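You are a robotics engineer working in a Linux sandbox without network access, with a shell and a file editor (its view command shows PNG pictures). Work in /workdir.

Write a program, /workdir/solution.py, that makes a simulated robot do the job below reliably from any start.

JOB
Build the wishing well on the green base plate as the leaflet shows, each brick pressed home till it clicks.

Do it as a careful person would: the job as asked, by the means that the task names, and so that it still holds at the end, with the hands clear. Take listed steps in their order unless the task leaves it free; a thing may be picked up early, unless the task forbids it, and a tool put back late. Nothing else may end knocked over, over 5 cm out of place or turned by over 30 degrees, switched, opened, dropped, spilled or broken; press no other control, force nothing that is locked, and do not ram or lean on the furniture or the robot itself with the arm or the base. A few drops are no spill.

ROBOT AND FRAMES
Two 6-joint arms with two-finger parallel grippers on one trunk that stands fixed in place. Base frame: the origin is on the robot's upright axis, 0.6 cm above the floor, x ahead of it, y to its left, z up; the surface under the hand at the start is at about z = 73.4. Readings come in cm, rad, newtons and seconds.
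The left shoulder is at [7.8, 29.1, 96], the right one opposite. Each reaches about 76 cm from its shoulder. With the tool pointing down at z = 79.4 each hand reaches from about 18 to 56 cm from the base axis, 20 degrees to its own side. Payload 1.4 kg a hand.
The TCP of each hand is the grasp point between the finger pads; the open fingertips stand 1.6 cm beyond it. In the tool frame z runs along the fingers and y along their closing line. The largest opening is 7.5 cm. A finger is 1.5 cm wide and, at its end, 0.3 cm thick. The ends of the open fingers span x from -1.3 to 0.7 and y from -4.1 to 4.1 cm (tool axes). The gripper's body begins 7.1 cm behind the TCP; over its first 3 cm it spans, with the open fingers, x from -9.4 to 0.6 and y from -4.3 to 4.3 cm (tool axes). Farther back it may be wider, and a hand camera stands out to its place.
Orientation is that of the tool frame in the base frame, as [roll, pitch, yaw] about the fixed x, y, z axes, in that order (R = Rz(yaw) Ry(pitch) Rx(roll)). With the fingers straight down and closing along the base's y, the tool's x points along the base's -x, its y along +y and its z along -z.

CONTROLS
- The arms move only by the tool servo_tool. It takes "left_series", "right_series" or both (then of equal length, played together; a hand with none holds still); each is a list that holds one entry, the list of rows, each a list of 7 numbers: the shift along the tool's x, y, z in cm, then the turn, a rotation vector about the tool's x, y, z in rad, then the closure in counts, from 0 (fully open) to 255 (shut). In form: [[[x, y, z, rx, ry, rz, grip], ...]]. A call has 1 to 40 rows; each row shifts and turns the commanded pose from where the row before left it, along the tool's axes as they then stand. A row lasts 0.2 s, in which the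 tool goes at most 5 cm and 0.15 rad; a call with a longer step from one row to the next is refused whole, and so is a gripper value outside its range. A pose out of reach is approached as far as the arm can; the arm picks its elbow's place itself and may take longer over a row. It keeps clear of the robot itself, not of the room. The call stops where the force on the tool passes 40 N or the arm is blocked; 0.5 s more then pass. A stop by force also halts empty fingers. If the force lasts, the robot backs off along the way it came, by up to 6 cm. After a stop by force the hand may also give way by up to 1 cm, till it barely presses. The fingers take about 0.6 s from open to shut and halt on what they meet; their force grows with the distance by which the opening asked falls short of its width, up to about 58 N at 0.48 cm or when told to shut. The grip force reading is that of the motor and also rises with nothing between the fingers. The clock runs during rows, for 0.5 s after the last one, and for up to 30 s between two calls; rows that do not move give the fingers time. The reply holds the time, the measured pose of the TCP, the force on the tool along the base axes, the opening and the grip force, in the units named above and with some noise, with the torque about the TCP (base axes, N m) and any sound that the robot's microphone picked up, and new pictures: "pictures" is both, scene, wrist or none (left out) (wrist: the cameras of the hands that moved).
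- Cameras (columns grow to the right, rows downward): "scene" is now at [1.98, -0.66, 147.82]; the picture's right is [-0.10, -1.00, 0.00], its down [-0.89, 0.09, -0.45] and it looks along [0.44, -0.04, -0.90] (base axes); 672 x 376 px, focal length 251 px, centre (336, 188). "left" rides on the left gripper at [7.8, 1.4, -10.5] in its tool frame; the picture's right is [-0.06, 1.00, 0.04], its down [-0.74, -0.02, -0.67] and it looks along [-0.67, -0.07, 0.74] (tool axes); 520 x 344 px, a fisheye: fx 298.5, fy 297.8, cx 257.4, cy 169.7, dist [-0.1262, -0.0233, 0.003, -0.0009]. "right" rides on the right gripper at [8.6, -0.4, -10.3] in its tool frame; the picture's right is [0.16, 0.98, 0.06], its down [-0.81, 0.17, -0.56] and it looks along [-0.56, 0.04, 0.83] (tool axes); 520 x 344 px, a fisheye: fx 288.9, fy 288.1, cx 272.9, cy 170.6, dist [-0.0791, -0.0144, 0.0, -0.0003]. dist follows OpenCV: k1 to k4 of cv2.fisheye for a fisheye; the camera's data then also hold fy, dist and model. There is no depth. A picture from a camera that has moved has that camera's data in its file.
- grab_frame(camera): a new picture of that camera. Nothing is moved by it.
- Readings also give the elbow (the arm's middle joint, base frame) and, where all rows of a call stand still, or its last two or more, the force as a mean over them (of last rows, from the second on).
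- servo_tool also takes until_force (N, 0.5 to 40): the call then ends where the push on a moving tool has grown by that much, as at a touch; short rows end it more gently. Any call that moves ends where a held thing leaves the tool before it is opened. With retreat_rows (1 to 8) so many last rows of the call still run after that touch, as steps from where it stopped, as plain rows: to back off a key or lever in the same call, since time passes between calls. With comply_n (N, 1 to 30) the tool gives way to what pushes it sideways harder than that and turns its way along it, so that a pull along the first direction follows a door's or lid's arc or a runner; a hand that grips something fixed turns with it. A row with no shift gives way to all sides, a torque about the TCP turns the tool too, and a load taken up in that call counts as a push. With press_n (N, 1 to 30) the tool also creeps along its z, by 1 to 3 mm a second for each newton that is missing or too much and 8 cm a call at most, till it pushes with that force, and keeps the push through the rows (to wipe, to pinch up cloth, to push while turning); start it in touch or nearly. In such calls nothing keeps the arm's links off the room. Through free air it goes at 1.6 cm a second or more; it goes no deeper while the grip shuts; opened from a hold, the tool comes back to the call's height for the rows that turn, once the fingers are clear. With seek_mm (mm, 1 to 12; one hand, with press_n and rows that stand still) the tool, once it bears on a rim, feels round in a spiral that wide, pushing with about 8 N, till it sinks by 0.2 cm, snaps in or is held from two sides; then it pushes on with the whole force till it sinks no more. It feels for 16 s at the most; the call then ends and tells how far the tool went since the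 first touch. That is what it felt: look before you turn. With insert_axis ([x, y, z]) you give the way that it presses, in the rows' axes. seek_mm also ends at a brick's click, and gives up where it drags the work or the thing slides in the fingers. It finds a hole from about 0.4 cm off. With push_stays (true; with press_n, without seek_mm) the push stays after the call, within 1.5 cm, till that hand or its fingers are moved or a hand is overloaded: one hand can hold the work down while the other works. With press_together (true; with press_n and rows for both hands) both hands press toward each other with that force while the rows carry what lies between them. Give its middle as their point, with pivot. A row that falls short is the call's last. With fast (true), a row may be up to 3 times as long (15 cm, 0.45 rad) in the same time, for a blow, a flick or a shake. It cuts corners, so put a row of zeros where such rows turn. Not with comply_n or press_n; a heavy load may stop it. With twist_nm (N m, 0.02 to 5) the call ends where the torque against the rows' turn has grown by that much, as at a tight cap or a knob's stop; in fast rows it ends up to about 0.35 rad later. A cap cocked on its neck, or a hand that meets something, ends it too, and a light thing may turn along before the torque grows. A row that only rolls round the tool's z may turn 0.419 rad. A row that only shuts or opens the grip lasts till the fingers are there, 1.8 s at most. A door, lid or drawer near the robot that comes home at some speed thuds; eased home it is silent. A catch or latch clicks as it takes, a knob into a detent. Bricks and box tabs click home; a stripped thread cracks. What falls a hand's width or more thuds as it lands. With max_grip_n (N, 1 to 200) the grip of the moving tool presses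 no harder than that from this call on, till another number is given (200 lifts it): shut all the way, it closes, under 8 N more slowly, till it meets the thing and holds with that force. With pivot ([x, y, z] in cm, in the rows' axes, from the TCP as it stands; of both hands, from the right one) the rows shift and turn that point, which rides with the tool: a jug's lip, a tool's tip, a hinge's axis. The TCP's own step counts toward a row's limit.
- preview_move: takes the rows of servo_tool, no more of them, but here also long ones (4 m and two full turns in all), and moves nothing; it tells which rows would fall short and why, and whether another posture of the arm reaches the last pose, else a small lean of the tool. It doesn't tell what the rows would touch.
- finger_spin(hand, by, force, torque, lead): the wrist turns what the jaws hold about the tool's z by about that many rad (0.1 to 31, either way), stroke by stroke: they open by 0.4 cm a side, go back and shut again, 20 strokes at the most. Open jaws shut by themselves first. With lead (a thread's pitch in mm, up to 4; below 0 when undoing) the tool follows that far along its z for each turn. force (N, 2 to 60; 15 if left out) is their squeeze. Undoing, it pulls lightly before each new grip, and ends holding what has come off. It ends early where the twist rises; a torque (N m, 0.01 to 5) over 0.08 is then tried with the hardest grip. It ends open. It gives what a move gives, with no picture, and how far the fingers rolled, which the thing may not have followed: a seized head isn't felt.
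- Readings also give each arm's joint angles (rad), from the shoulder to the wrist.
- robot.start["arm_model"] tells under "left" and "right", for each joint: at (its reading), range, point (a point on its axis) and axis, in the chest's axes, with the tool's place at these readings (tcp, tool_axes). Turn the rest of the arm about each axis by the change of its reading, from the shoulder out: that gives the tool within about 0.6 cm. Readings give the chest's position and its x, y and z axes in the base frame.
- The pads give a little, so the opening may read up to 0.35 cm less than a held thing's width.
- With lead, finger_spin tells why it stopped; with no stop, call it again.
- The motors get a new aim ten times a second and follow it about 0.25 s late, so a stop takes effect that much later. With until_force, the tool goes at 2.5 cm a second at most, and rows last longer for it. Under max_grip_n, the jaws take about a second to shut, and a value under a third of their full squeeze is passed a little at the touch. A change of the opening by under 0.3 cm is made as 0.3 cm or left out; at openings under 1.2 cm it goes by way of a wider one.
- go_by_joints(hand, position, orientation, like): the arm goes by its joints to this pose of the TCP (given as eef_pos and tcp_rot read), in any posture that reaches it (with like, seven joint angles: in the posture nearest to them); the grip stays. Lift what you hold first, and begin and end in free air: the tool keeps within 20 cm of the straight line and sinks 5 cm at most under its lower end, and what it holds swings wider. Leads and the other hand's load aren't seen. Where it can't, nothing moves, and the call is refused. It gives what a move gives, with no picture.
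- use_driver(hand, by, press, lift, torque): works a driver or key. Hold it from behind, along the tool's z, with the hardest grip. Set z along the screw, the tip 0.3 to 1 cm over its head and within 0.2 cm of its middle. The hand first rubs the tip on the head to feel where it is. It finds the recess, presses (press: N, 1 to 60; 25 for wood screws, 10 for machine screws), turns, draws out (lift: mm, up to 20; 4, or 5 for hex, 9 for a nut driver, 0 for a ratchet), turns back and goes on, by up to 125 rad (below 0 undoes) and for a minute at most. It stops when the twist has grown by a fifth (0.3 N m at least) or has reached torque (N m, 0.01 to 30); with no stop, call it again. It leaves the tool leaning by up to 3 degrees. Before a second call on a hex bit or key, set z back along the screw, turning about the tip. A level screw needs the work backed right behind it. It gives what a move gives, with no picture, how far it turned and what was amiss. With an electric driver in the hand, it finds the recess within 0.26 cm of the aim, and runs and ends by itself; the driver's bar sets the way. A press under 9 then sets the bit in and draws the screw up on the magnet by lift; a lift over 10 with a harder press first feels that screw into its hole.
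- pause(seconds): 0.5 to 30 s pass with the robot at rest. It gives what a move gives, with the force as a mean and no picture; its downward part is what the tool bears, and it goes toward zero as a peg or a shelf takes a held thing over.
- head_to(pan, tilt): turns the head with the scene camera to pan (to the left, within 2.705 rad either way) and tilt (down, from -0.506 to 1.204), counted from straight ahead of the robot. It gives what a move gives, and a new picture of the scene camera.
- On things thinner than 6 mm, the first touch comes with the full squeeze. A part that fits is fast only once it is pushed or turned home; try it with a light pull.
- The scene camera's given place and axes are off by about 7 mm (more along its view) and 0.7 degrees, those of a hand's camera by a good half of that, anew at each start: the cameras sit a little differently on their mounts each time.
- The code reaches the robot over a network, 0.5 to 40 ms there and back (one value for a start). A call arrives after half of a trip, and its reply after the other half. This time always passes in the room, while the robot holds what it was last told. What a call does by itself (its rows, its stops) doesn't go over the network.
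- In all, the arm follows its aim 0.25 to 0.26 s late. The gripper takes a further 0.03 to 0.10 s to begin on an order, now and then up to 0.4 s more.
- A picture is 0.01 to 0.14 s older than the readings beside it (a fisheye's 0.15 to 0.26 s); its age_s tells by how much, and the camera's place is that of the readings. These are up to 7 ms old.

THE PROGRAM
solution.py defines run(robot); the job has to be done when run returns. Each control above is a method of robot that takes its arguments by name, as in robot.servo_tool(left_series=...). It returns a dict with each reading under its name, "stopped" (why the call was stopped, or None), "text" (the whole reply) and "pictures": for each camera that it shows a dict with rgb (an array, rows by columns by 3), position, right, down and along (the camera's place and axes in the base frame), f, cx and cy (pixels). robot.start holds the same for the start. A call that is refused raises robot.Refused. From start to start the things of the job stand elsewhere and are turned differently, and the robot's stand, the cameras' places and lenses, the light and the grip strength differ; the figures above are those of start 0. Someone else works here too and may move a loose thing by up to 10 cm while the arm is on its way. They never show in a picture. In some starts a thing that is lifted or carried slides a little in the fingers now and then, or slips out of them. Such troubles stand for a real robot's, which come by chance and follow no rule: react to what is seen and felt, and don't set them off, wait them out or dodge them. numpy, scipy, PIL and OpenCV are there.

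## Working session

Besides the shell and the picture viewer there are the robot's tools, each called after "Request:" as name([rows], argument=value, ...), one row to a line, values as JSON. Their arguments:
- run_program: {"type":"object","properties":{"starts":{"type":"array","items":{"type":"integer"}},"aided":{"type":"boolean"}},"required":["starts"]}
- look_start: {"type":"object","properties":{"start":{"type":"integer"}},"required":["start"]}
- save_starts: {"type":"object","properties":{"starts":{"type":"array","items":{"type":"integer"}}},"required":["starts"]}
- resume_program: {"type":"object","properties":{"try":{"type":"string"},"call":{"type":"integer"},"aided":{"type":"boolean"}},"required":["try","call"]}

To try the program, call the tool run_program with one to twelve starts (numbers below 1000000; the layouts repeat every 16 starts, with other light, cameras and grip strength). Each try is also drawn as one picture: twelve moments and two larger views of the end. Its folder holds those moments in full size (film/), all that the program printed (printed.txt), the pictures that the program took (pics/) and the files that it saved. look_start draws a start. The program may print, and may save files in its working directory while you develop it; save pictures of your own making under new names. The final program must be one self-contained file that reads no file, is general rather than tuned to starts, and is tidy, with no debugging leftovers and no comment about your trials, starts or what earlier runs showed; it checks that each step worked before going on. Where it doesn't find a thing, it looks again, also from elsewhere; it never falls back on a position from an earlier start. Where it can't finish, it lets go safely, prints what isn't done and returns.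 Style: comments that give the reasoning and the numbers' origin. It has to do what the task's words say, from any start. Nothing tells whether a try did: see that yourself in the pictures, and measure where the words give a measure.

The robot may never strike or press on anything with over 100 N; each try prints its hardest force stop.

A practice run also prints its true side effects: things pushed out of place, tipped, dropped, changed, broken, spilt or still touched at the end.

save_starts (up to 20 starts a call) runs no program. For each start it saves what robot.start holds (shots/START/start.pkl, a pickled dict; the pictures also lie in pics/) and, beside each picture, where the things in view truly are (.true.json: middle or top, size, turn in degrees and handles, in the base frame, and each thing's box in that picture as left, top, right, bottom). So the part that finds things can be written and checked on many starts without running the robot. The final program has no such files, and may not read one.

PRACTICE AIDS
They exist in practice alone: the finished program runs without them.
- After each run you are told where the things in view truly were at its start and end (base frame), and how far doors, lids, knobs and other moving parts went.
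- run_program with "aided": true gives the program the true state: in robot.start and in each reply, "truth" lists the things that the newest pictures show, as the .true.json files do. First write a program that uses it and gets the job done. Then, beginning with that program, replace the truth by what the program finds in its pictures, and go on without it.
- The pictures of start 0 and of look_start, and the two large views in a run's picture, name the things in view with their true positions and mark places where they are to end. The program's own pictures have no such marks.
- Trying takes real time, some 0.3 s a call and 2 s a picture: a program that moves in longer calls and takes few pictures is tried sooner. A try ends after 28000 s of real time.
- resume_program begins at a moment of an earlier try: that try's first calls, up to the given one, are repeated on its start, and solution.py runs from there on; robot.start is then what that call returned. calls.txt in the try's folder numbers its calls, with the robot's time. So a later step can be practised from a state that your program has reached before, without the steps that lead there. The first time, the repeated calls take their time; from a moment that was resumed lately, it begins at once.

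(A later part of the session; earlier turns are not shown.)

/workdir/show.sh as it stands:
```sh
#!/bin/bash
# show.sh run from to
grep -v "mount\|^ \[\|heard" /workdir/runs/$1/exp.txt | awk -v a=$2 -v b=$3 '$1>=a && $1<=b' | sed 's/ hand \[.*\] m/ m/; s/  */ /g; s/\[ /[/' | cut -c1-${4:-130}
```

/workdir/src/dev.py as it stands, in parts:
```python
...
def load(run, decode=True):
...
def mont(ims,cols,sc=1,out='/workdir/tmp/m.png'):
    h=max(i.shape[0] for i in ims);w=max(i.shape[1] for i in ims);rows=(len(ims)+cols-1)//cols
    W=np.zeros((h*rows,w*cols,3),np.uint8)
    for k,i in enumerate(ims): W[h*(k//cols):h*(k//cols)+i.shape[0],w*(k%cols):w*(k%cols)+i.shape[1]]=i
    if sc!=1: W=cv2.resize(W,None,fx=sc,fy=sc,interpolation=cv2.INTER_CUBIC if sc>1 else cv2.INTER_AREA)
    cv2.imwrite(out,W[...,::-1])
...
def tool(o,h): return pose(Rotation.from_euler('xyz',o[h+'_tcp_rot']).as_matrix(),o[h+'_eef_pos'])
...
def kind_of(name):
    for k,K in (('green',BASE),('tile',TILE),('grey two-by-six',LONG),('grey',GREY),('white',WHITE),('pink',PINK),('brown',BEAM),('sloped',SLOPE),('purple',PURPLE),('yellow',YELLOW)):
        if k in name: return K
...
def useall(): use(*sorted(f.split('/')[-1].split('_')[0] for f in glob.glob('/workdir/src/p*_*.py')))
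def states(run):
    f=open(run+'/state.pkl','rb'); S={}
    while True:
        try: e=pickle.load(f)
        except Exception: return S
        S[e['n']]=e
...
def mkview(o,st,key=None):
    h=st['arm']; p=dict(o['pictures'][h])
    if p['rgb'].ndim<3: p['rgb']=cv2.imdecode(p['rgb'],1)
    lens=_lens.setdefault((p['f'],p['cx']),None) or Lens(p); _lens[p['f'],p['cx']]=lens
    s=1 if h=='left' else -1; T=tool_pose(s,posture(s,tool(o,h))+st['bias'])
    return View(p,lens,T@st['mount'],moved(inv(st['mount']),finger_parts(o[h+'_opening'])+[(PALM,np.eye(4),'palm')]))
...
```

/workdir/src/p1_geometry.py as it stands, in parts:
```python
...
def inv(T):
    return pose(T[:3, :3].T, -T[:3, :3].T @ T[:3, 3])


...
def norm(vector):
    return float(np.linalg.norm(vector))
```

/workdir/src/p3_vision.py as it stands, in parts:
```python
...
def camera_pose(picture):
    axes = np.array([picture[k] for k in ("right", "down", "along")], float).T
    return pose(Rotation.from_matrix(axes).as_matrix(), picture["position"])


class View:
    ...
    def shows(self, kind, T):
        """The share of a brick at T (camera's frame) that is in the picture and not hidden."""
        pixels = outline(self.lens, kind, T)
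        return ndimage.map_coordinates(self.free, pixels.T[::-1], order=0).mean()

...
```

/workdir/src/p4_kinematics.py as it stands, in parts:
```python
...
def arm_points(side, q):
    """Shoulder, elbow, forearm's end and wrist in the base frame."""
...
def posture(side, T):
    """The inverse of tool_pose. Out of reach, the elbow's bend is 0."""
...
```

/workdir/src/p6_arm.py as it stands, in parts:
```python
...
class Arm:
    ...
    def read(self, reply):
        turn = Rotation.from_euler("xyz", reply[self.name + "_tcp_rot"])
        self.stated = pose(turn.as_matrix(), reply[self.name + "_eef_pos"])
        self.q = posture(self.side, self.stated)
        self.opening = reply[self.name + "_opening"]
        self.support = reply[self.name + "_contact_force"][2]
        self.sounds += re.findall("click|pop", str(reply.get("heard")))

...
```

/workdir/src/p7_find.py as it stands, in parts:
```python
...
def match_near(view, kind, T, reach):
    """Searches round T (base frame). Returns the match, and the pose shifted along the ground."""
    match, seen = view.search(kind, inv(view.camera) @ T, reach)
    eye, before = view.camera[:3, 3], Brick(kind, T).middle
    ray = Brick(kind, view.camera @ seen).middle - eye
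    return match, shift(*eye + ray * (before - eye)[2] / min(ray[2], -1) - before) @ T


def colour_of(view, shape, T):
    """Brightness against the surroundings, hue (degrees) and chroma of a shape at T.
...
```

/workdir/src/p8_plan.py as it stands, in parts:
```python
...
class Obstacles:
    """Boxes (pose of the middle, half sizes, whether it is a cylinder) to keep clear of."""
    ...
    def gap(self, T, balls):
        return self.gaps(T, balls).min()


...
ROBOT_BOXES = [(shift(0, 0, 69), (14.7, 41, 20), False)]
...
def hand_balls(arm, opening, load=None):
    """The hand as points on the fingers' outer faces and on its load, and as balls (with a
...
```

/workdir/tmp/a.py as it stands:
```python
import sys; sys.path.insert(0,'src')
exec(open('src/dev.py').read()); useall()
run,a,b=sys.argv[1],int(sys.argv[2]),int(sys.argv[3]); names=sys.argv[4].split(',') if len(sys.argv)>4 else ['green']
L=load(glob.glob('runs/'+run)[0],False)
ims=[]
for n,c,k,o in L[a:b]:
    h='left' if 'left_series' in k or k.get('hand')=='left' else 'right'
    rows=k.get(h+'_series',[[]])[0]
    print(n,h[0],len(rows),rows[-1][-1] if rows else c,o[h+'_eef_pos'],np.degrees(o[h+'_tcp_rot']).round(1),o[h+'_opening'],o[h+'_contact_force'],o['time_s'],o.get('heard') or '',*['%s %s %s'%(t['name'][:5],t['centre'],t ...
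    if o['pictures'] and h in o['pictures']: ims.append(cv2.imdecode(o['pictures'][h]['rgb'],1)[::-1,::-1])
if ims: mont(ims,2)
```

```bash
cd /workdir; cat src/p3_vision.py
```

```text
# --------------------------------------------------------------------------------------
# Seeing: known shapes are drawn into the picture and moved till they explain it
# --------------------------------------------------------------------------------------

FACES = 12  # face numbers of one solid
PATCH, RIM = 18, 3  # the side of a patch and the margin for its blur, in pixels
BLUR = 1.1  # the lens's blur with our own smoothing, in pixels
GRAIN = 1.5  # what is left of the picture's noise, in grey levels
OPPONENT = np.float32([[0.58, 0.58, 0.58], [0.71, -0.71, 0], [0.41, 0.41, -0.82]])
_gap = np.arange(PATCH)[:, None] + RIM - np.arange(PATCH + 2 * RIM)
SMOOTH = np.float32(np.exp(-_gap ** 2 / (2 * BLUR ** 2)))
SMOOTH /= SMOOTH.sum(1, keepdims=True)
SMOOTH_BETWEEN = (SMOOTH[:, 1:] + SMOOTH[:, :-1]) / 2  # for values between two pixels


class Lens:
    """Turns points in a camera's frame into pixels, and pixels into rays."""

    def __init__(self, picture):
        self.focal = np.array([picture["f"], picture.get("fy", picture["f"])])
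        self.centre = np.array([picture["cx"], picture["cy"]])
        self.size = picture["rgb"].shape[1::-1]
        self.angles = np.linspace(0, 1.2, 600)
        if picture.get("model") == "fisheye":
            bend = sum(k * self.angles ** (2 * i + 2) for i, k in enumerate(picture["dist"]))
            radii = self.angles * (1 + bend)
        else:
            radii = np.tan(self.angles)
        self.radii = np.maximum.accumulate(radii) + 1e-6 * self.angles
        self.tables = {}

    def project(self, points):
        points = np.asarray(points, float)
        aside = np.hypot(points[..., 0], points[..., 1]) + 1e-9
        radius = np.interp(np.arctan2(aside, points[..., 2]), self.angles, self.radii)
        return self.centre + self.focal * points[..., :2] * (radius / aside)[..., None]

    def rays(self, pixels):
        flat = (np.asarray(pixels, float) - self.centre) / self.focal
        radius = np.linalg.norm(flat, axis=-1, keepdims=True) + 1e-9
        angle = np.interp(radius, self.radii, self.angles)
        return np.concatenate([flat / radius * np.sin(angle), np.cos(angle)], -1)

    def table(self, step):
        """For a picture shrunk by step: each pixel's ray, and pixels per sideways radian."""
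        if step not in self.tables:
            rows, cols = np.mgrid[:self.size[1] // step, :self.size[0] // step]
            pixels = np.stack([cols, rows], -1) * step + (step - 1) / 2
            # Rays are staggered within their pixels, so that blurred edges fall between them.
            stagger = np.stack([(rows * 2 + cols // 5) % 5, (cols * 2 + rows // 5) % 5], -1)
            rays = self.rays(pixels + (stagger - 2) / 5 * step)
            spread = np.stack([self.rays(pixels + d) - self.rays(pixels - d)
                               for d in np.eye(2) * step / 2] + [self.rays(pixels)], -1)
            gain = np.linalg.inv(spread + 1e-7 * np.eye(3))[..., :2, :]
            self.tables[step] = np.float32(rays), np.float32(np.clip(gain, -3e3, 3e3))
        return self.tables[step]


class Drawing:
    """Solids (solid, pose in the camera's frame, name) cast into a window of the picture."""

    def __init__(self, lens, step, window, parts):
        x0, y0, x1, y1 = window
        self.rays = lens.table(step)[0][y0:y1, x0:x1]
        size = self.rays.shape[:2]
        self.depth = np.full(size, np.inf, np.float32)
        self.label = np.zeros(size, np.int32)
        self.part = np.full(size, -1, np.int32)
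        self.shade = np.full(size + (2,), np.nan, np.float32)
        names = [name for _, _, name in parts]
        for index, (solid, T, name) in enumerate(parts):
            inside = np.zeros(size, np.uint8)
            hull = cv2.convexHull(np.int32(outline(lens, solid, T) / step - (x0, y0)))
            cv2.fillConvexPoly(inside, hull, 1)
            cv2.polylines(inside, [hull], True, 1, 4)
            rows, cols = np.nonzero(inside)
            if len(rows) == 0:
                continue
            rays = np.float32(T[:3, :3].T) @ self.rays[rows, cols].T
            depth, face, shade = solid.cast(inv(T)[:3, 3], rays)
            front = depth < self.depth[rows, cols]
            where = rows[front], cols[front]
            self.depth[where], self.part[where] = depth[front], index
            self.label[where] = 1 + FACES * names.index(name) + face[front]
            self.shade[where] = shade.T[front]


def outline(lens, solid, T):
    """Pixels round a solid: its corners and, as a fisheye bends edges, points between."""
    corners = apply(T, solid.corners)
    return lens.project(((corners[:, None] + corners) / 2).reshape(-1, 3))


def moved(T, parts):
    return [(solid, T @ local, name) for solid, local, name in parts]


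def alone(kind):
    return [(kind, np.eye(4), "loose")]


def edge_field(image):
    """Edges as vectors at twice their angle, which is blind to the sign of the contrast."""
    gx = cv2.Sobel(image, cv2.CV_32F, 1, 0, scale=1 / 8).reshape(*image.shape[:2], -1)
    gy = cv2.Sobel(image, cv2.CV_32F, 0, 1, scale=1 / 8).reshape(gx.shape)
    return np.stack([(gx * gx - gy * gy).sum(-1), 2 * (gx * gy).sum(-1)], -1)


def camera_pose(picture):
    axes = np.array([picture[k] for k in ("right", "down", "along")], float).T
    return pose(Rotation.from_matrix(axes).as_matrix(), picture["position"])


class View:
    """One picture, with the means to find and to fit shapes in it.

    hand holds the parts of the gripper that stand in the picture, in the camera's frame."""

    def __init__(self, picture, lens, camera, hand=()):
        self.lens, self.rgb = lens, np.asarray(picture["rgb"])
        self.camera, self.hand = camera, list(hand)
        self.images, self.fields = {}, {}

    @cached_property
    def free(self):
        """1 for the pixels that show the room, 0 for the hand and a fisheye's black corners."""
        size = np.array(self.lens.size) // 2
        hidden = np.uint8(Drawing(self.lens, 2, (0, 0, *size), self.hand).part >= 0)
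        hidden = cv2.resize(hidden, self.lens.size, interpolation=cv2.INTER_NEAREST)
        hidden |= cv2.morphologyEx(np.uint8(self.rgb.max(2) < 8), cv2.MORPH_OPEN, np.ones((7, 7)))
        return np.float32(cv2.dilate(hidden, np.ones((5, 5))) == 0)

    def shows(self, kind, T):
        """The share of a brick at T (camera's frame) that is in the picture and not hidden."""
        pixels = outline(self.lens, kind, T)
        return ndimage.map_coordinates(self.free, pixels.T[::-1], order=0).mean()

    def image(self, step):
        if step not in self.images:
            image = np.float32(self.rgb) @ OPPONENT.T
            if step > 1:
                image = cv2.resize(image, None, fx=1 / step, fy=1 / step,
                                   interpolation=cv2.INTER_AREA)
            self.images[step] = cv2.GaussianBlur(image, (0, 0), 0.5 if step == 1 else 0.95)
        return self.images[step]

    def window(self, parts, step, margin):
        pixels = np.concatenate([outline(self.lens, solid, T) for solid, T, _ in parts]) / step
        size = np.array(self.lens.size) // step
        return (np.clip(pixels.min(0) - margin, 0, size).astype(int),
                np.clip(pixels.max(0) + margin, 0, size).astype(int))

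    def compare(self, parts, T, others, step):
        """How well the parts at pose T explain the picture, and the way to a better pose.

        Gloss and shadows leave no colour to rely on, so in each small patch every face gets
        the colour (with a gradient) that fits best. What is left over tells how the edges
        should move. Returns the gain over a blank patch, summed, and the normal equations
        for a step of T in its own axes."""
        low, high = self.window(moved(T, parts), step, 3)
        cells = (np.array(self.lens.size) // step - 2 * RIM) // PATCH
        low = np.clip((low - RIM) // PATCH, 0, cells) * PATCH
        high = np.clip(-(-(high - RIM) // PATCH), 0, cells) * PATCH + 2 * RIM
        if (high - low <= 2 * RIM).any():
            return 0.0, np.zeros((6, 6)), np.zeros(6)
        drawn = Drawing(self.lens, step, (*low, *high), moved(T, parts) + others)
        region = np.s_[low[1]:high[1], low[0]:high[0]]
        ours = (drawn.part >= 0) & (drawn.part < len(parts))
        side = PATCH + 2 * RIM

        def tiles(array):
            windows = np.lib.stride_tricks.sliding_window_view(array, (side, side), (0, 1))
            return windows[::PATCH, ::PATCH]

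        core = np.s_[..., RIM:-RIM, RIM:-RIM]
        used = tiles(ours)[core].sum((2, 3)) > 8
        count = int(used.sum())
        if count == 0:
            return 0.0, np.zeros((6, 6)), np.zeros(6)

        # Each face in a patch gives three terms: a colour and its change in two directions.
        label = tiles(drawn.label)[used]
        patch = np.arange(count)[:, None, None]
        total = int(label.max()) + 1
        area = np.bincount((patch * total + label).ravel(), minlength=count * total)
        area = area.reshape(count, total)
        rank = np.minimum(np.argsort(np.argsort(-area, 1), 1), 9)[patch, label]
        ramp = np.float32(np.mgrid[:side, :side] / side - 0.5)
        shade = tiles(drawn.shade)[used]
        shade = np.where(np.isnan(shade), ramp, shade)
        faces = int(rank.max()) + 1
        sharp = np.zeros((count, 3, faces, side, side), np.float32)
        rows, cols = np.ogrid[:side, :side]
        for term, value in enumerate((1, shade[:, 0], shade[:, 1])):
            sharp[patch, term, rank, rows, cols] = value

        def blurred(array, down=SMOOTH, across=SMOOTH):
            half = (array.reshape(-1, array.shape[-1]) @ across.T)
            return (down @ half.reshape(-1, array.shape[-2], PATCH)).reshape(count, -1, PATCH ** 2)

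        terms = blurred(sharp)
        seen = tiles(self.image(step)[region])[used][core].reshape(count, 3, -1)
        seen = seen - seen.mean(2, keepdims=True)
        ridge = np.diag(np.repeat(np.float32([0.02, 0.3, 0.3]), faces))
        colours = np.linalg.solve(terms @ terms.swapaxes(1, 2) + ridge,
                                  terms @ seen.swapaxes(1, 2)).swapaxes(1, 2)
        rest = seen - colours @ terms
        spread = (rest ** 2).mean(2) + GRAIN ** 2
        blank = ramp[core].reshape(2, -1) - ramp[core].mean()
        blank_rest = seen - seen @ blank.T @ blank / (blank[0] ** 2).sum()
        gain = np.log(((blank_rest ** 2).mean(2) + GRAIN ** 2) / spread).sum()
        gain -= 0.1 * ((area > 3).sum() - count)  # what any further face gains by chance

        # An edge moves with the nearer of its two sides.
        depth = np.where(ours, drawn.depth, np.float32(1))
        point = (drawn.rays * depth[..., None] - np.float32(T[:3, 3])) @ np.float32(T[:3, :3])
        slide = self.lens.table(step)[1][region] * (ours / depth)[..., None, None]
        slide = (slide.reshape(-1, 3) @ np.float32(T[:3, :3])).reshape(slide.shape)
        flow = np.concatenate([slide, np.cross(point[:, :, None], slide)], -1)
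        flow_x, flow_y = flow[:, :, 0].copy(), flow[:, :, 1].copy()
        np.copyto(flow_x[:, :-1], flow[:, 1:, 0],
                  where=(drawn.depth[:, 1:] < drawn.depth[:, :-1])[..., None])
        np.copyto(flow_y[:-1], flow[1:, :, 1],
                  where=(drawn.depth[1:] < drawn.depth[:-1])[..., None])
        painted = (colours @ sharp.reshape(count, 3 * faces, -1)).reshape(count, 3, 1, side, side)
        change = -blurred(np.diff(painted, axis=4) * tiles(flow_x)[used][:, None, :, :, :-1],
                          across=SMOOTH_BETWEEN)
        change -= blurred(np.diff(painted, axis=3) * tiles(flow_y)[used][:, None, :, :-1],
                          down=SMOOTH_BETWEEN)

        # Pixels and patches that stay unexplained (glints, foreign edges) count for less.
        weight = 1 / (1 + (rest ** 2 / spread[..., None]).sum(1, keepdims=True) / 12)
        both = np.concatenate([change, rest], 1)
        weighted = terms * weight
        both -= np.linalg.solve(weighted @ terms.swapaxes(1, 2) + ridge,
                                weighted @ both.swapaxes(1, 2)).swapaxes(1, 2) @ terms
        change, rest = both[:, :18].reshape(count, 3, 6, -1), both[:, 18:, :, None]
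        # Some 25 neighbouring pixels share one error, for the blur.
        weighted = change * (weight[:, None] / (25 * spread[..., None, None]))
        return (float(gain), np.float64((weighted @ change.swapaxes(2, 3)).sum((0, 1))),
                np.float64((weighted @ rest).sum((0, 1))[:, 0]))

    def fit(self, parts, T, prior, others=(), steps=(2, 1), rounds=7):
        """Refines T. prior(T) gives what else is known, as errors in standard deviations.

        Returns the pose and its gain."""
        gain = 0.0
        size = max(np.abs(apply(local, solid.corners)).max() for solid, local, _ in parts)
        for step in steps:
            for _ in range(rounds):
                gain, H, g = self.compare(parts, T, list(others), step)
                error = prior(T)
                J = np.array([(prior(T @ nudge(d * 1e-4)) - error) / 1e-4 for d in np.eye(6)])
                move = np.linalg.solve(H + J @ J.T + 1e-3 * np.eye(6), g - J @ error)
                T = T @ nudge(move)
                if norm(move[:3]) + size * norm(move[3:]) < 0.012 * step ** 2:
                    break
        self.information = H
        return T, gain

    def fit_outline(self, parts, T, mask, prior, others=(), reaches=(12, 4, 1.5)):
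        """Pulls the parts' free outline onto the edge of a mask, also from far off.

        Returns the pose and the share of the outline that then lies on that edge."""
        mask = np.uint8(mask)
        distance = (cv2.distanceTransform(1 - mask, cv2.DIST_L2, 5)
                    - cv2.distanceTransform(mask, cv2.DIST_L2, 5))
        distance = cv2.GaussianBlur(np.clip(distance, -200, 200), (0, 0), 1)
        share = 0.0
        for reach in reaches:
            points = self.outline_points(parts, T, others)
            if len(points) < 12:
                return T, 0.0

            def gaps(T):
                pixels = self.lens.project(apply(T, points))
                return ndimage.map_coordinates(distance, pixels.T[::-1], order=1, mode="nearest")

            def errors(move):
                gap = gaps(T @ nudge(move)) / reach
                soft = np.sign(gap) * np.sqrt(np.log1p(gap ** 2) * 60 / len(points))
                return np.r_[soft, prior(T @ nudge(move))]

            if prior:
                T = T @ nudge(least_squares(lambda x: errors(x - 1), np.ones(6), diff_step=1e-3,
                                            x_scale=[1, 1, 1, 0.1, 0.1, 0.1], method="lm",
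                                            max_nfev=100, xtol=1e-3).x - 1)
            share = float(np.mean(np.abs(gaps(T)) < 3))
        return T, share

    def outline_points(self, parts, T, others):
        """Points of the parts that border on the background, in the parts' own frame."""
        low, high = self.window(moved(T, parts), 2, 3)
        if (high - low < 4).any():
            return np.zeros((0, 3))
        drawn = Drawing(self.lens, 2, (*low, *high), moved(T, parts) + list(others))
        edge = ((drawn.part >= 0) & ndimage.binary_dilation(drawn.part < 0)
                & ~ndimage.binary_dilation(drawn.part >= len(parts), iterations=3))
        return apply(inv(T), drawn.rays[edge] * drawn.depth[edge, None])

    def edges(self, step):
        """The picture's edges; all from about 5 grey levels a pixel on count alike."""
        if step not in self.fields:
            field = edge_field(self.image(step) if step > 1 else
                               cv2.GaussianBlur(self.image(1), (0, 0), 0.8))
            free = cv2.resize(self.free, field.shape[1::-1], interpolation=cv2.INTER_AREA)
            self.fields[step] = field * (free / (np.linalg.norm(field, axis=-1) + 20))[..., None]
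        return self.fields[step]

    def search(self, kind, T, reach):
        """Slides the edges of a brick at T over the picture, by up to reach (cm).

        Returns the best match (1 with all edges in place) and the pose that has it."""
        distance, parts = norm(T[:3, 3]), moved(T, alone(kind))
        step = 1 if distance > 24 and reach < 3 else 2
        low, high = self.window(parts, step, 3)
        if (high - low < 8).any():
            return 0.0, T
        label = Drawing(self.lens, step, (*low, *high), parts).label
        if np.count_nonzero(label) < 30:
            return 0.0, T
        label[label == 10], label[label == 12] = 1, 11  # a rim is like the top, a bore all dark
        masks = np.float32(label[..., None] == np.unique(label))
        lines = edge_field(cv2.GaussianBlur(masks, (0, 0), 0.9))
        length = np.linalg.norm(lines, axis=-1, keepdims=True) + 1e-9
        template = lines - length * lines.sum((0, 1)) / length.sum()  # blind to parallel lines
        template /= (template * lines / length).sum() + 1e-6
        r = int(reach / distance * self.lens.focal[0] / step) + 1
        field = cv2.copyMakeBorder(self.edges(step), r, r, r, r, cv2.BORDER_CONSTANT)
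        match = cv2.matchTemplate(field[low[1]:high[1] + 2 * r, low[0]:high[0] + 2 * r],
                                  template, cv2.TM_CCORR)
        row, col = np.unravel_index(match.argmax(), match.shape)
        middle = (low + high) / 2 * step
        before, after = self.lens.rays([middle, middle + np.array([col - r, row - r]) * step])
        return float(match[row, col]), pose(rot(np.cross(before, after))) @ T


def near_to(T, spread):
    """A prior: the pose is T, give or take spread (six numbers, in T's axes)."""
    return lambda other: offset(T, other) / spread
```

```bash
cd /workdir; export OMP_NUM_THREADS=1; cat > tmp/hov.py <<'E'
import sys
exec(open('src/dev.py').read()); useall()
K={k.name:k for k in globals().values() if isinstance(k,Kind)}
ims=[]
for spec in sys.argv[1:]:
    run,n,name=spec.split(':'); run=glob.glob('runs/'+run)[0]; n=int(n)
    L={e[0]:e for e in load(run,False)}; S=states(run); st=S[n]
    v=mkview(L[n][3],st); C=inv(v.camera); tip=(v.camera@inv(st['mount']))[:3,3]
    k,T=min([(K[k],T) for k,T in st['stock'] if name in k],key=lambda e:norm(e[1][:3,3]-tip))
    m,T2=match_near(v,k,T,2.2)
    print(spec,T[:3,3],'match %.2f'%m,T2[:3,3],'shows %.2f'%v.shows(k,C@T2),np.round(colour_of(v,k,C@T2),2),[(t['centre']) for t in L[n][3]['truth'] if kind_of(t['name']) is k])
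    ims.append(v.rgb[::-1,::-1])
mont(ims,3,0.8)
E
python tmp/hov.py 021_start0:492:pink 021_start5:270:2x2 021_start5:535:pink 021_start12:792:slope 021_start14:1066:yellow 021_start1:176:2x6 021_start6:403:white 021_start14:40:tile 021_start14:920:slope
```

```text
021_start0:492:pink [30.4  21.27 73.02] match 0.56 [30.93 21.13 73.02] shows 1.00 [-1.31 29.55  0.43] [[37.8, -9.3, 79.6], [31.0, 20.2, 75.1]]
021_start5:270:2x2 [ 27.64 -20.37  73.7 ] match 0.30 [ 25.83 -17.61  73.7 ] shows 1.00 [ 0.18 83.38  0.16] [[58.4, -4.1, 75.0], [48.8, -50.8, 75.0]]
021_start5:535:pink [59.29 20.03 73.51] match 0.60 [58.89 18.96 73.51] shows 1.00 [-1.47  8.13  0.54] [[45.7, -16.3, 79.5], [58.6, 19.6, 75.0]]
021_start12:792:slope [ 40.11 -57.44  73.82] match 0.22 [ 41.26 -58.62  73.82] shows 1.00 [ -0.22 -76.62   0.3 ] [[37.7, 16.2, 75.4], [36.9, -5.5, 82.5], [39.9, -29.1, 75.4], [38.8, -11.6, 82.5]]
021_start14:1066:yellow [66.02 17.14 73.2 ] match 0.54 [66.77 16.87 73.2 ] shows 1.00 [-1.38 73.92  0.79] []
021_start1:176:2x6 [ 37.55 -31.26  73.8 ] match 0.64 [ 37.91 -31.82  73.8 ] shows 1.00 [-1.35 61.32  0.3 ] [[48.4, -20.3, 76.8], [58.8, 14.8, 76.2]]
021_start6:403:white [27.53 21.58 73.74] match 0.54 [27.69 21.45 73.74] shows 1.00 [-0.95 55.51  0.21] [[27.7, 21.2, 75.2], [45.7, -10.6, 78.3]]
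021_start14:40:tile [ 65.93 -34.44  73.88] match 0.27 [ 62.78 -36.69  73.88] shows 1.00 [-0.1  56.76  0.15] [[63.3, -39.2, 74.1]]
021_start14:920:slope [ 64.65 -25.72  74.09] match 0.20 [ 67.71 -22.02  74.09] shows 0.98 [-0.4   3.28  0.09] [[49.0, -16.4, 81.9], [55.3, -17.0, 82.0], [64.2, -25.5, 74.9], [50.7, 24.3, 74.4]]
```

View /workdir/tmp/m.png

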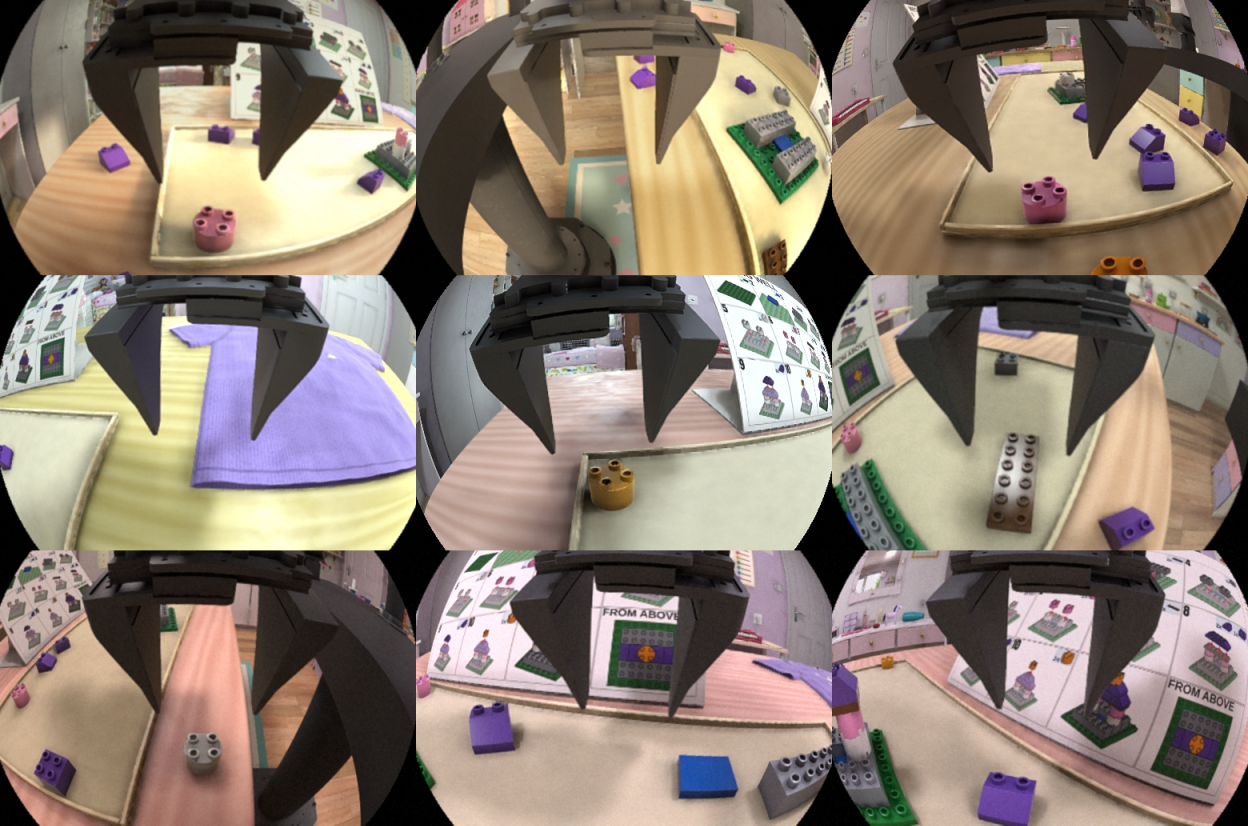

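```bash
cd /workdir; export OMP_NUM_THREADS=1; ./show.sh 021_start14 916 925 260;  ./show.sh 021_start0 499 545 330; ./show.sh 021_start12 301 312 330;  ./show.sh 021_start12 502 521 330
```

```text
916 check [0.1 -0.2 0.9|-0.4 -1.5 0.2] rawz -0.3 m0.63 ['click']
916 STEP 9 purple slope t=1243 cost 4.0 [63.92 -25.7 74.87]
918 hover [('purple slope', 0.52, array([0.7, -0. , 0.2]))]
918 grasp right 30 0 cost 6.1 [56.84 -28.53 73.69]
920 refine [-17.6 -14.4 0.2|-0.3 0.0 -9.2] 0.06
920 TROUBLE the purple slope has moved
921 STEP 9 purple slope t=1252 cost 5.0 [49.79 24.6 73.79]
922 ! stopped in row 36 (right hand): the arm was blocked; the commanded pose is now the measured one stopped in row 36 (right hand): the arm was blocked; the commanded pose is now the measured one
922 TROUBLE the right arm stopped (stopped in row 36 (right hand): the arm was blocked; the commanded pose is now the measured one)
923 STEP 9 purple slope t=1263 cost 5.0 [49.79 24.6 73.79]
499 sweep [-4. 44.] 10
499 STEP 6 pink round brick t=643 cost 2.4 [30.09 21.29 73.87]
503 hover [('purple slope', 0.77, array([-6.7, 6. , 0.8])), ('pink round brick', 0.61, array([0.4, 0.1, 1.2]))]
503 grasp right 25 0 cost 1.0 seat
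505 refine [0.5 -1.5 -0.1| 0.0 -0.3 0.1] 0.54
510 ground 0.94 room 0.58 F 3.9
510 TROUBLE the fingers came down on something
511 STEP 6 pink round brick t=673 cost 0.9 [30.69 21.36 75.09]
515 hover [('pink round brick', 0.68, array([0.1, -0.4, -1.1]))]
515 grasp left 25 0 cost 1.0 seat
516 ! left hand out of reach, approached as far as the arm can: row 9 (row 9: the arm would meet the robot's body; short by 1.0 cm and 0.0 rad)
516 TROUBLE the left arm stopped (out of reach)
518 STEP 6 pink round brick t=696 cost 4.0 [30.78 20.98 73.96]
520 hover [('pink round brick', 0.57, array([0. , 0.2, 0.1]))]
520 grasp left 25 0 cost 3.9 seat
522 refine [1.0 -0.5 0.1| 0.1 0.2 -0.5] 0.55
523 ! left hand out of reach, approached as far as the arm can: row 2 (row 2: the arm would meet the robot's body; short by 0.4 cm and 0.0 rad)
523 TROUBLE the left arm stopped (out of reach)
524 STEP 6 pink round brick t=704 cost 4.8 [30.9 21.26 74.07]
526 hover [('pink round brick', 0.7, array([-0.3, -0.1, -0. ]))]
526 grasp left -10 0 cost 5.9 [34.94 11.12 73.47]
528 refine [-0.5 3.2 0.5| 0.2 0.2 -1.0] 0.60
532 ground 0.40 room 0.99 F 5.3
533 refine [-0.7 1.2 -0.6|-0.1 -0.4 1.0] 0.51
535 shut [0.4 0.0 -0.4|-0.0 -0.0 0.0] 3.06
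537 load [-2.2 -0.4 3.8|-0.5 0.8 0.3] m0.43
543 set down [-1.0 0.6 -2.6| 0.5 0.2 0.0]
545 STEP 6 pink round brick t=729 cost 0.0 [34.82 11.12 74.17]
301 check [-0.0 0.5 0.0| 0.7 -0.1 -0.2] rawz 0.2 m0.34 ['click']
301 STEP 5 white round brick t=454 cost 0.4 [25.78 23.41 74.39]
303 hover [('purple 2x2 brick', 0.83, array([2.5, 11.4, -0.3])), ('white round brick', 0.63, array([ 0.3, -0.1, -0.3]))]
303 grasp left 10 0 cost 0.3 seat
305 refine [-0.4 -0.0 0.7| 0.1 0.2 -0.1] 0.54
310 ! left hand out of reach, approached as far as the arm can: row 1 (row 1: the arm would meet the robot's body; short by 0.6 cm and 0.0 rad)
310 TROUBLE the left arm stopped (out of reach)
312 STEP 5 white round brick t=470 cost 0.6 [25.38 15.21 74.16]
502 check [-0.0 0.0 0.0| 0.4 -0.8 -0.1] rawz -0.8 m0.40 ['click']
502 STEP 8 purple 2x2 brick t=707 cost 0.2 [28.3 34.77 74.07]
506 hover [('purple 2x2 brick', 0.82, array([0.2, -0.5, -0. ]))]
506 grasp left 15 0 cost 0.2 seat
508 refine [-0.1 0.2 1.1| 0.1 0.3 -0.1] 0.80
511 ! left hand out of reach, approached as far as the arm can: row 1 (row 1: the arm would meet the robot's body; short by 0.7 cm and 0.0 rad)
511 TROUBLE the left arm stopped (out of reach)
513 STEP 8 purple 2x2 brick t=732 cost 3.2 [28.47 34.3 74.17]
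515 hover [('purple 2x2 brick', 0.83, array([0. , 0. , -0.1]))]
515 grasp left 15 0 cost 3.2 seat
517 refine [-0.3 0.0 1.0|-0.4 0.1 0.1] 0.76
520 ! left hand out of reach, approached as far as the arm can: row 1 (row 1: the arm would meet the robot's body; short by 0.5 cm and 0.0 rad)
520 TROUBLE the left arm stopped (out of reach)
```

```bash
cd /workdir; cat src/p4_kinematics.py src/p5_survey.py; for s in 0 5 12 8 14 1 11 6; do echo -n "$s: "; grep " ground" runs/021_start$s/exp.txt | awk '{printf "%s ", $3}'; echo; done
```

```text
# --------------------------------------------------------------------------------------
# The arms' geometry (from arm_model)
# --------------------------------------------------------------------------------------

# A posture is six angles: the base's turn, the upper arm's lean, the elbow's bend, and the
# wrist's pitch, sideways lean and roll.
UPPER_ARM, FOREARM, SHOULDER_OUT, WRIST_LINK = 26.4, 25.224, 2.0, 7.4
WRIST_TO_TCP = np.array([4.4, 0.0, 16.63])
LOWEST = np.array([-2.5, -1.5, 0.15, -1.28, -1.5, -2.05])
HIGHEST = np.array([2.5, 2.0, 2.8, 1.77, 1.5, 2.05])


def arm_base(side):
    return np.array([6.0, 30.0 * side, 96.0])


def arm_points(side, q):
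    """Shoulder, elbow, forearm's end and wrist in the base frame."""
    leans = np.cumsum(q[1:4])
    lengths = np.array([UPPER_ARM, FOREARM, WRIST_LINK])
    out = SHOULDER_OUT + np.r_[0, np.cumsum(lengths * np.sin(leans))]
    up = np.r_[0, np.cumsum(lengths * np.cos(leans))]
    return arm_base(side) + np.c_[out * np.cos(q[0]), out * np.sin(q[0]), up]


def tool_pose(side, q):
    R = rot_z(q[0]) @ rot_y(q[1] + q[2] + q[3] - np.pi) @ rot_x(q[4]) @ rot_z(q[5]) @ DOWN
    return pose(R, arm_points(side, q)[3] + R @ WRIST_TO_TCP)


def posture(side, T):
    """The inverse of tool_pose. Out of reach, the elbow's bend is 0."""
    wrist = T[:3, 3] - T[:3, :3] @ WRIST_TO_TCP - arm_base(side)
    turn = np.arctan2(wrist[1], wrist[0])
    M = rot_z(-turn) @ T[:3, :3] @ DOWN
    pitch = np.arctan2(M[0, 2], M[2, 2])
    out = np.hypot(wrist[0], wrist[1]) - SHOULDER_OUT + WRIST_LINK * np.sin(pitch)
    up = wrist[2] + WRIST_LINK * np.cos(pitch)
    stretch = (out ** 2 + up ** 2 - UPPER_ARM ** 2 - FOREARM ** 2) / (2 * UPPER_ARM * FOREARM)
    bend = np.arccos(min(1, max(-1, stretch)))
    lean = np.arctan2(out, up) - np.arctan2(FOREARM * np.sin(bend),
                                            UPPER_ARM + FOREARM * np.cos(bend))
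    return np.array([turn, lean, bend, pitch + np.pi - lean - bend,
                     -np.arcsin(M[1, 2]), np.arctan2(M[1, 0], M[1, 1])])


def leeway(q):
    """How far the posture is from the nearest end of a joint's range."""
    return min((q - LOWEST).min(), (HIGHEST - q).min())


def jacobian(side, q):
    """The TCP's shift and turn (base axes) for each joint's turn."""
    T = tool_pose(side, q)
    steps = np.array([offset(T, tool_pose(side, q + d * 1e-4)) / 1e-4 for d in np.eye(6)]).T
    return np.r_[T[:3, :3] @ steps[:3], T[:3, :3] @ steps[3:]]


# --------------------------------------------------------------------------------------
# The lie of the table: the base plate and the tray
# --------------------------------------------------------------------------------------

CELL = 0.25  # of the table's map, in cm; about one pixel of the scene camera
AHEAD, ACROSS = np.mgrid[-34:30:CELL, -60:60:CELL]  # the map's cells
TRAY_SIZE = (26, 75)  # roughly, as measured in pictures
TRAY_FLOOR, TRAY_RIM = 0.5, 0.8  # the floor over the table, and the rim over the floor


def green_mask(view):
    red, green, blue = cv2.split(np.float32(cv2.GaussianBlur(view.rgb, (0, 0), 0.8)))
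    mask = np.uint8((green - red > 10 + 0.1 * green) & (green > blue))
    return ndimage.binary_fill_holes(cv2.morphologyEx(mask, cv2.MORPH_CLOSE, np.ones((5, 5))))


def table_map(view, frame, image):
    """An image of the view as from straight above, on the cells round the frame."""
    cells = np.stack([AHEAD, ACROSS, np.full_like(AHEAD, 0.5)], -1)
    pixels = view.lens.project(apply(inv(view.camera) @ frame, cells))
    return cv2.remap(image, np.float32(pixels), None, cv2.INTER_LINEAR)


def green_square(view, frame):
    """The pose, level with the frame, at which a green square of the base plate's size
    stands out best, and how well it does (0 to 1)."""
    # What is hidden or outside the picture counts as nothing: it may or may not be green.
    green = table_map(view, frame, np.float32((green_mask(view) - 0.3) * view.free))
    cells = np.mgrid[-48:49, -48:49] * CELL
    found = []
    for angle in np.arange(-45, 45, 5) * DEG:
        away = np.abs(np.tensordot(rot_z(-angle)[:2, :2], cells, 1)).max(0) - BASE.half[0]
        inside, round_it = away < 0, np.abs(away - 1) < 1
        match = cv2.filter2D(green, -1, inside / inside.sum() - round_it / round_it.sum())
        peak = np.unravel_index(match.argmax(), match.shape)
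        found.append((frame @ pose(rot_z(angle), (AHEAD[peak], ACROSS[peak], 0)), match[peak]))
    return max(found, key=lambda entry: entry[1])


def creases(image, axis):
    """Sharp lines across an axis of the map; soft shadows give none."""
    order = (2, 0, 0) if axis == 0 else (0, 2, 0)
    return np.linalg.norm(ndimage.gaussian_filter(np.float32(image), (1.3, 1.3, 0), order), axis=2)


def line_pair(profile, places, apart):
    """The two peaks of a profile, one to each side of the base plate, about that far apart."""
    rise = (profile - ndimage.percentile_filter(profile, 30, 41)).clip(0)
    rise = np.sqrt(ndimage.gaussian_filter1d(rise, 1.5))
    fits = np.abs((places - places[:, None]) / apart - 1) < 0.08
    pairs = np.outer(rise * (places < -5), rise * (places > 5)) * fits
    return places[list(np.unravel_index(pairs.argmax(), pairs.shape))]


class Tray:
    """The shallow tray round the base plate. The leaflet's stand rises just behind it."""

    def __init__(self, view, plate):
        middle, ahead = np.abs(ACROSS[0]) < 28, AHEAD[:, 0]

        def profile(angle):
            image = table_map(view, pose(rot_z(angle), plate[:3, 3]), view.rgb)
            return np.percentile(creases(image[:, middle], 0), 35, axis=1)

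        angle, behind = 0.0, np.abs(ahead - 14) < 8
        for step, count in ((1.5, 14), (0.3, 3)):  # the far rim is sharpest at the right angle
            angle = max(angle + np.arange(-count, count + 1) * step * DEG,
                        key=lambda angle: (profile(angle)[behind] ** 2).sum())
        frame, lines = pose(rot_z(angle), plate[:3, 3]), profile(angle)
        near, far = line_pair(lines, ahead, TRAY_SIZE[0])
        inside = table_map(view, frame, view.rgb)[(ahead > near + 1) & (ahead < far - 1)]
        right, left = line_pair(np.percentile(creases(inside, 1), 25, axis=0), ACROSS[0],
                                TRAY_SIZE[1])
        self.frame = frame @ shift((near + far) / 2, (right + left) / 2, 0)
        self.half = np.array([far - near, left - right]) / 2
        # The strip of table in front of the tray ends at the next sharp line.
        before = (ahead < near - 3) & (ahead > near - 13)
        self.strip = near - ahead[before & (lines > 0.5 * lines[before].max())].max()

    def inset(self, point):
        """How far a point lies within the rim."""
        return (self.half - np.abs(apply(inv(self.frame), point)[:2])).min()

    def ground(self, point):
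        """The height of what lies under a point: the tray's floor or the table."""
        return self.frame[2, 3] - TRAY_FLOOR * (self.inset(point) < 0)


0: 0.33 0.24 0.23 0.27 0.25 0.29 0.24 0.36 0.94 0.40 0.29 0.34 0.44 0.40 0.30 0.35 0.38 0.50 0.45 
5: 0.54 0.49 0.18 0.34 0.38 0.24 0.38 0.25 0.36 0.36 0.49 0.28 0.40 0.43 0.61 0.41 0.31 1.13 0.47 0.29 0.39 0.45 0.51 0.47 
12: 0.35 0.36 0.33 0.35 0.26 0.30 0.33 0.40 0.35 0.32 0.36 0.35 0.43 0.32 0.33 0.36 
8: 0.51 0.32 0.33 0.25 0.46 0.34 0.28 0.36 0.40 0.42 0.72 0.46 1.26 0.30 0.38 0.39 0.40 0.48 2.63 1.65 0.29 0.49 
14: 0.29 0.28 0.32 0.09 0.23 0.34 0.26 0.31 0.29 0.34 0.34 0.27 0.36 0.34 0.36 0.34 0.37 0.25 0.43 0.42 0.31 0.43 0.33 0.37 0.37 
1: 0.41 0.27 0.23 0.15 0.25 0.32 0.07 0.18 0.25 
11: 0.41 0.32 0.36 
6: 0.41 0.18 0.28 0.34 0.29 0.24 
```

```bash
cd /workdir; export OMP_NUM_THREADS=1; cat > tmp/meet.py <<'E'
import sys
exec(open('src/dev.py').read()); useall()
ob=Obstacles(ROBOT_BOXES)
class A: pass
for run in sorted(glob.glob('runs/021*')):
    L=load(run,False); M={h:inv(tool(L[0][3],h))@camera_pose(L[0][3]['pictures'][h]) for h in('left','right')}
    rows=[]
    for n,c,k,o in L[1:]:
        if c!='servo_tool': continue
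        h='left' if 'left_series' in k else 'right'; a=A(); a.mount=M[h]; T=tool(o,h)
        g=ob.gap(T,hand_balls(a,o[h+'_opening'])); cam=(T@M[h])[:3,3]
        ev='would meet' in o['text'] or 'blocked' in o['text']
        if ev: print(run,n,h,T[:3,3],'cam',cam,'gap %.1f'%g,'q',posture(1 if h=='left' else -1,T),'wrist',arm_points(1 if h=='left' else -1,posture(1 if h=='left' else -1,T))[3])
        rows.append((g,n,h,cam))
    print('   least',[(round(g,1),n,h,c.round(1)) for g,n,h,c in sorted(rows,key=lambda r:r[0])[:2]])
E
python tmp/meet.py; python tmp/a.py 021_start14 919 925 none | cut -c1-150; python tmp/ov.py 021_start8:652,707,949,956 021_start5:764 021_start0:505 2>&1 | tail -3
```

```text
runs/021_start0 516 left [30.97 19.77 79.8 ] cam [19.24 20.67 85.62] gap 1.3 q [-0.43  0.07  2.36  0.28  0.18  0.46] wrist [27.41 20.3  96.62]
runs/021_start0 523 left [30.93 19.86 78.46] cam [19.23 20.63 84.37] gap 1.3 q [-0.43  0.13  2.37  0.22  0.19  0.47] wrist [27.49 20.2  95.31]
   least [(np.float64(0.9), 492, 'left', array([18.8, 21.1, 87.3])), (np.float64(0.9), 518, 'left', array([18.7, 20.9, 89.8]))]
   least [(np.float64(9.6), 1, 'left', array([  8.5,  43.4, 105.8])), (np.float64(9.7), 2, 'right', array([  8.8, -44.1, 105.5]))]
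   least [(np.float64(7.1), 18, 'left', array([25. , 16.9, 89.1])), (np.float64(7.1), 19, 'left', array([25. , 16.9, 89.1]))]
runs/021_start12 310 left [25.24 23.42 75.71] cam [17.9  30.18 85.01] gap 0.0 q [-0.31  0.25  2.34  0.44 -0.1  -0.3 ] wrist [27.46 23.06 92.76]
runs/021_start12 511 left [27.43 34.25 76.92] cam [18.23 40.3  84.97] gap 0.3 q [ 0.24  0.19  2.33  0.47 -0.23 -0.68] wrist [28.03 35.45 94.07]
runs/021_start12 520 left [27.43 34.21 77.07] cam [18.22 40.26 85.1 ] gap 0.3 q [ 0.24  0.18  2.34  0.47 -0.23 -0.68] wrist [27.99 35.39 94.22]
   least [(np.float64(-0.3), 312, 'left', array([17.6, 30.1, 89.3])), (np.float64(-0.1), 306, 'left', array([17.8, 30.3, 87.1]))]
runs/021_start14 922 right [ 25.44 -77.98  89.31] cam [ 20.36 -68.73  97.3 ] gap 26.3 q [-1.21  1.12  0.21  1.57  0.06 -0.01] wrist [ 24.57 -78.58 106.48]
   least [(np.float64(9.6), 1, 'left', array([  9.1,  43.6, 106.1])), (np.float64(9.7), 2, 'right', array([  8.7, -43.6, 105.4]))]
   least [(np.float64(6.2), 646, 'right', array([24.1,  9. , 84.2])), (np.float64(6.2), 647, 'right', array([24.1,  8.9, 86.8]))]
   least [(np.float64(6.2), 427, 'left', array([26.1, 32. , 90.7])), (np.float64(6.2), 428, 'left', array([26.1, 32. , 90.7]))]
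   least [(np.float64(-0.6), 665, 'left', array([17.3, 28.6, 86.5])), (np.float64(-0.5), 666, 'left', array([17.4, 28.7, 86.5]))]
919 r 7 85 [64.38, -25.63, 77.36] [ 177.9   27.1 -143.9] 4.97 [-4.6, 0.3, -1.8] 1250.5 
920 r 1 85 [65.13, -25.61, 78.41] [ 179.3   28.9 -143.2] 4.97 [-6.6, 0.1, -2.6] 1251.3 
921 r 3 85 [62.54, -25.7, 78.64] [ 174.8   23.3 -145.2] 4.97 [-0.9, -0.5, -3.0] 1252.5 
922 r 36 85 [25.44, -77.98, 89.31] [176.5  14.  110.1] 4.97 [-0.4, 0.9, -0.5] 1261.1 
923 r 4 85 [24.41, -75.45, 90.22] [176.5   8.1 109.9] 4.97 [1.4, -4.6, 0.5] 1262.7 
924 r 18 85 [12.56, -51.75, 94.79] [178.    1.9 106.7] 4.97 [0.6, -0.1, 0.1] 1267.2 
```

```bash
cd /workdir; ./show.sh 021_start8 648 657 200;./show.sh 021_start8 703 712 200; ./show.sh 021_start8 945 975 200; ./show.sh 021_start5 760 770 200
```

```text
648 check [0.1 -0.4 0.0|-0.0 -1.3 0.1] rawz -1.5 m0.59 ['click']
648 STEP 8 purple 2x2 brick t=832 cost 7.3 [26.08 35.94 75.05]
650 hover [('purple 2x2 brick', 0.69, array([-0. , -0. , -0.2])), ('purple slope', 0.71, array([-1. , -7.5, -0.3]))]
650 grasp left 0 0 cost 10.8 [32.69 33.38 74.79]
652 refine [-1.6 -1.1 1.6|-0.4 0.2 -0.3] 0.71
656 ground 0.72 room -0.26 F 6.7
656 TROUBLE the fingers came down on something
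657 STEP 8 purple 2x2 brick t=848 cost 5.8 [26. 35.72 75.02]
703 check [0.2 -0.0 0.3|-0.4 -0.4 -0.4] rawz -0.4 m0.61 ['click', 'pop', 'click']
703 STEP 8 purple slope t=896 cost 0.3 [27.99 -0.21 75.31]
705 hover [('purple slope', 0.71, array([0.9, 0.2, -0. ]))]
705 grasp left 15 0 cost 5.0 seat
707 refine [-1.3 -0.2 -0.9| 0.1 -0.0 0.4] 0.75
711 ground 1.26 room -0.03 F 5.1
711 TROUBLE the fingers came down on something
712 STEP 8 purple slope t=907 cost 0.8 [53.47 -3.27 75.07]
945 check [0.0 0.2 0.0| 0.8 -0.5 -0.9] rawz -1.1 m0.60 ['click']
945 STEP 9 purple slope t=1176 cost 12.0 [29. -0.1 75.21]
947 hover [('purple slope', 0.72, array([-0.5, -0.1, -0.1]))]
947 grasp left 25 -24 cost 15.4 [38.2 -8.31 74.79]
949 refine [-2.1 -6.0 3.6| 0.1 0.1 -0.3] 0.55
951 ground 2.63 room -0.35 F 2.8
951 TROUBLE the fingers came down on something
952 STEP 9 purple slope t=1194 cost 11.6 [28.95 0.21 75.49]
954 hover [('purple slope', 0.69, array([-0.4, -0.4, -0.5]))]
954 grasp left 10 0 cost 11.5 [36.19 15.61 74.79]
956 refine [0.5 0.5 1.4|-0.2 0.2 0.8] 0.63
959 ground 1.65 room -0.19 F 5.5
959 TROUBLE the fingers came down on something
960 STEP 9 purple slope t=1209 cost 5.2 [28.47 -0.26 75.14]
965 hover [('purple slope', 0.68, array([-0.2, 0.3, -0. ]))]
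965 grasp right 10 0 cost 3.6 seat
967 refine [-0.1 0.3 1.0|-0.1 -0.5 -0.2] 0.57
973 ground 0.29 room 0.49 F 5.8
974 refine [-1.1 -0.5 -0.6|-0.7 -1.4 -1.2] 0.37
760 check [0.1 -0.2 1.5|-0.1 -2.4 -0.4] rawz 0.1 m0.60 ['click']
760 STEP 9 purple slope t=1051 cost 1.5 [47.55 10.86 74.06]
762 hover [('purple slope', 0.82, array([0.5, 0.4, 1.2])), ('purple slope', 0.68, array([2.6, 7.2, 1.2]))]
762 grasp right 25 0 cost 2.3 seat
764 refine [-0.3 0.0 0.3| 0.7 0.5 0.7] 0.77
769 ground 1.13 room 3.53 F 0.5
769 TROUBLE the fingers came down on something
770 STEP 9 purple slope t=1065 cost 4.4 [48. 11.2 75.27]
```

```bash
cd /workdir; export OMP_NUM_THREADS=1; cat > tmp/pic.py <<'E'
import sys
exec(open('src/dev.py').read())
ims=[]
for spec in sys.argv[1:]:
    run,ns=spec.split(':'); run=glob.glob('runs/'+run)[0]
    L={e[0]:e for e in load(run,False)}
    for n in map(int,ns.split(',')):
        for c,p in L[n][3]['pictures'].items():
            im=cv2.imdecode(p['rgb'],1); im=(im if c=='scene' else im[::-1,::-1]).copy(); cv2.putText(im,str(n),(4,16),0,.6,(255,255,255)); ims.append(im)
mont(ims,min(3,len(ims)),0.8 if len(ims)>2 else 1)
E
python tmp/pic.py 021_start8:652,707,949,956 021_start5:764 021_start0:505; python tmp/a.py 021_start5 764 771 none | cut -c1-150;  python tmp/a.py 021_start14 916 922 none >/dev/null; python tmp/pic.py 021_start8:652,707,949,956 021_start5:764 021_start0:505
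```

```text
764 r 1 85 [46.05, 10.77, 79.18] [-177.7   24.8 -167.1] 5.02 [-1.0, -0.5, -0.4] 1059.5 
765 r 1 85 [46.2, 10.84, 78.67] [-178.6   24.6 -167.2] 5.02 [1.8, 1.7, 0.1] 1060.5 
766 r 1 85 [45.96, 11.12, 78.6] [-178.8   24.6 -166.8] 5.02 [-4.3, -4.2, 0.7] 1061.2 
767 r 1 85 [46.21, 10.94, 78.15] [-179.2   24.7 -167.3] 5.02 [-0.5, -0.8, -0.2] 1062.0 
768 r 1 85 [46.23, 11.1, 77.74] [-179.3   25.1 -167.1] 5.02 [0.1, -1.5, 0.5] 1062.7 
769 r 2 85 [46.17, 10.84, 76.51] [-178.7   24.5 -167.1] 5.02 [-3.9, -4.2, 0.5] 1063.7 
770 r 3 85 [46.29, 11.23, 80.85] [-179.1   25.3 -167.1] 5.02 [3.6, 4.7, -1.5] 1064.9 
```

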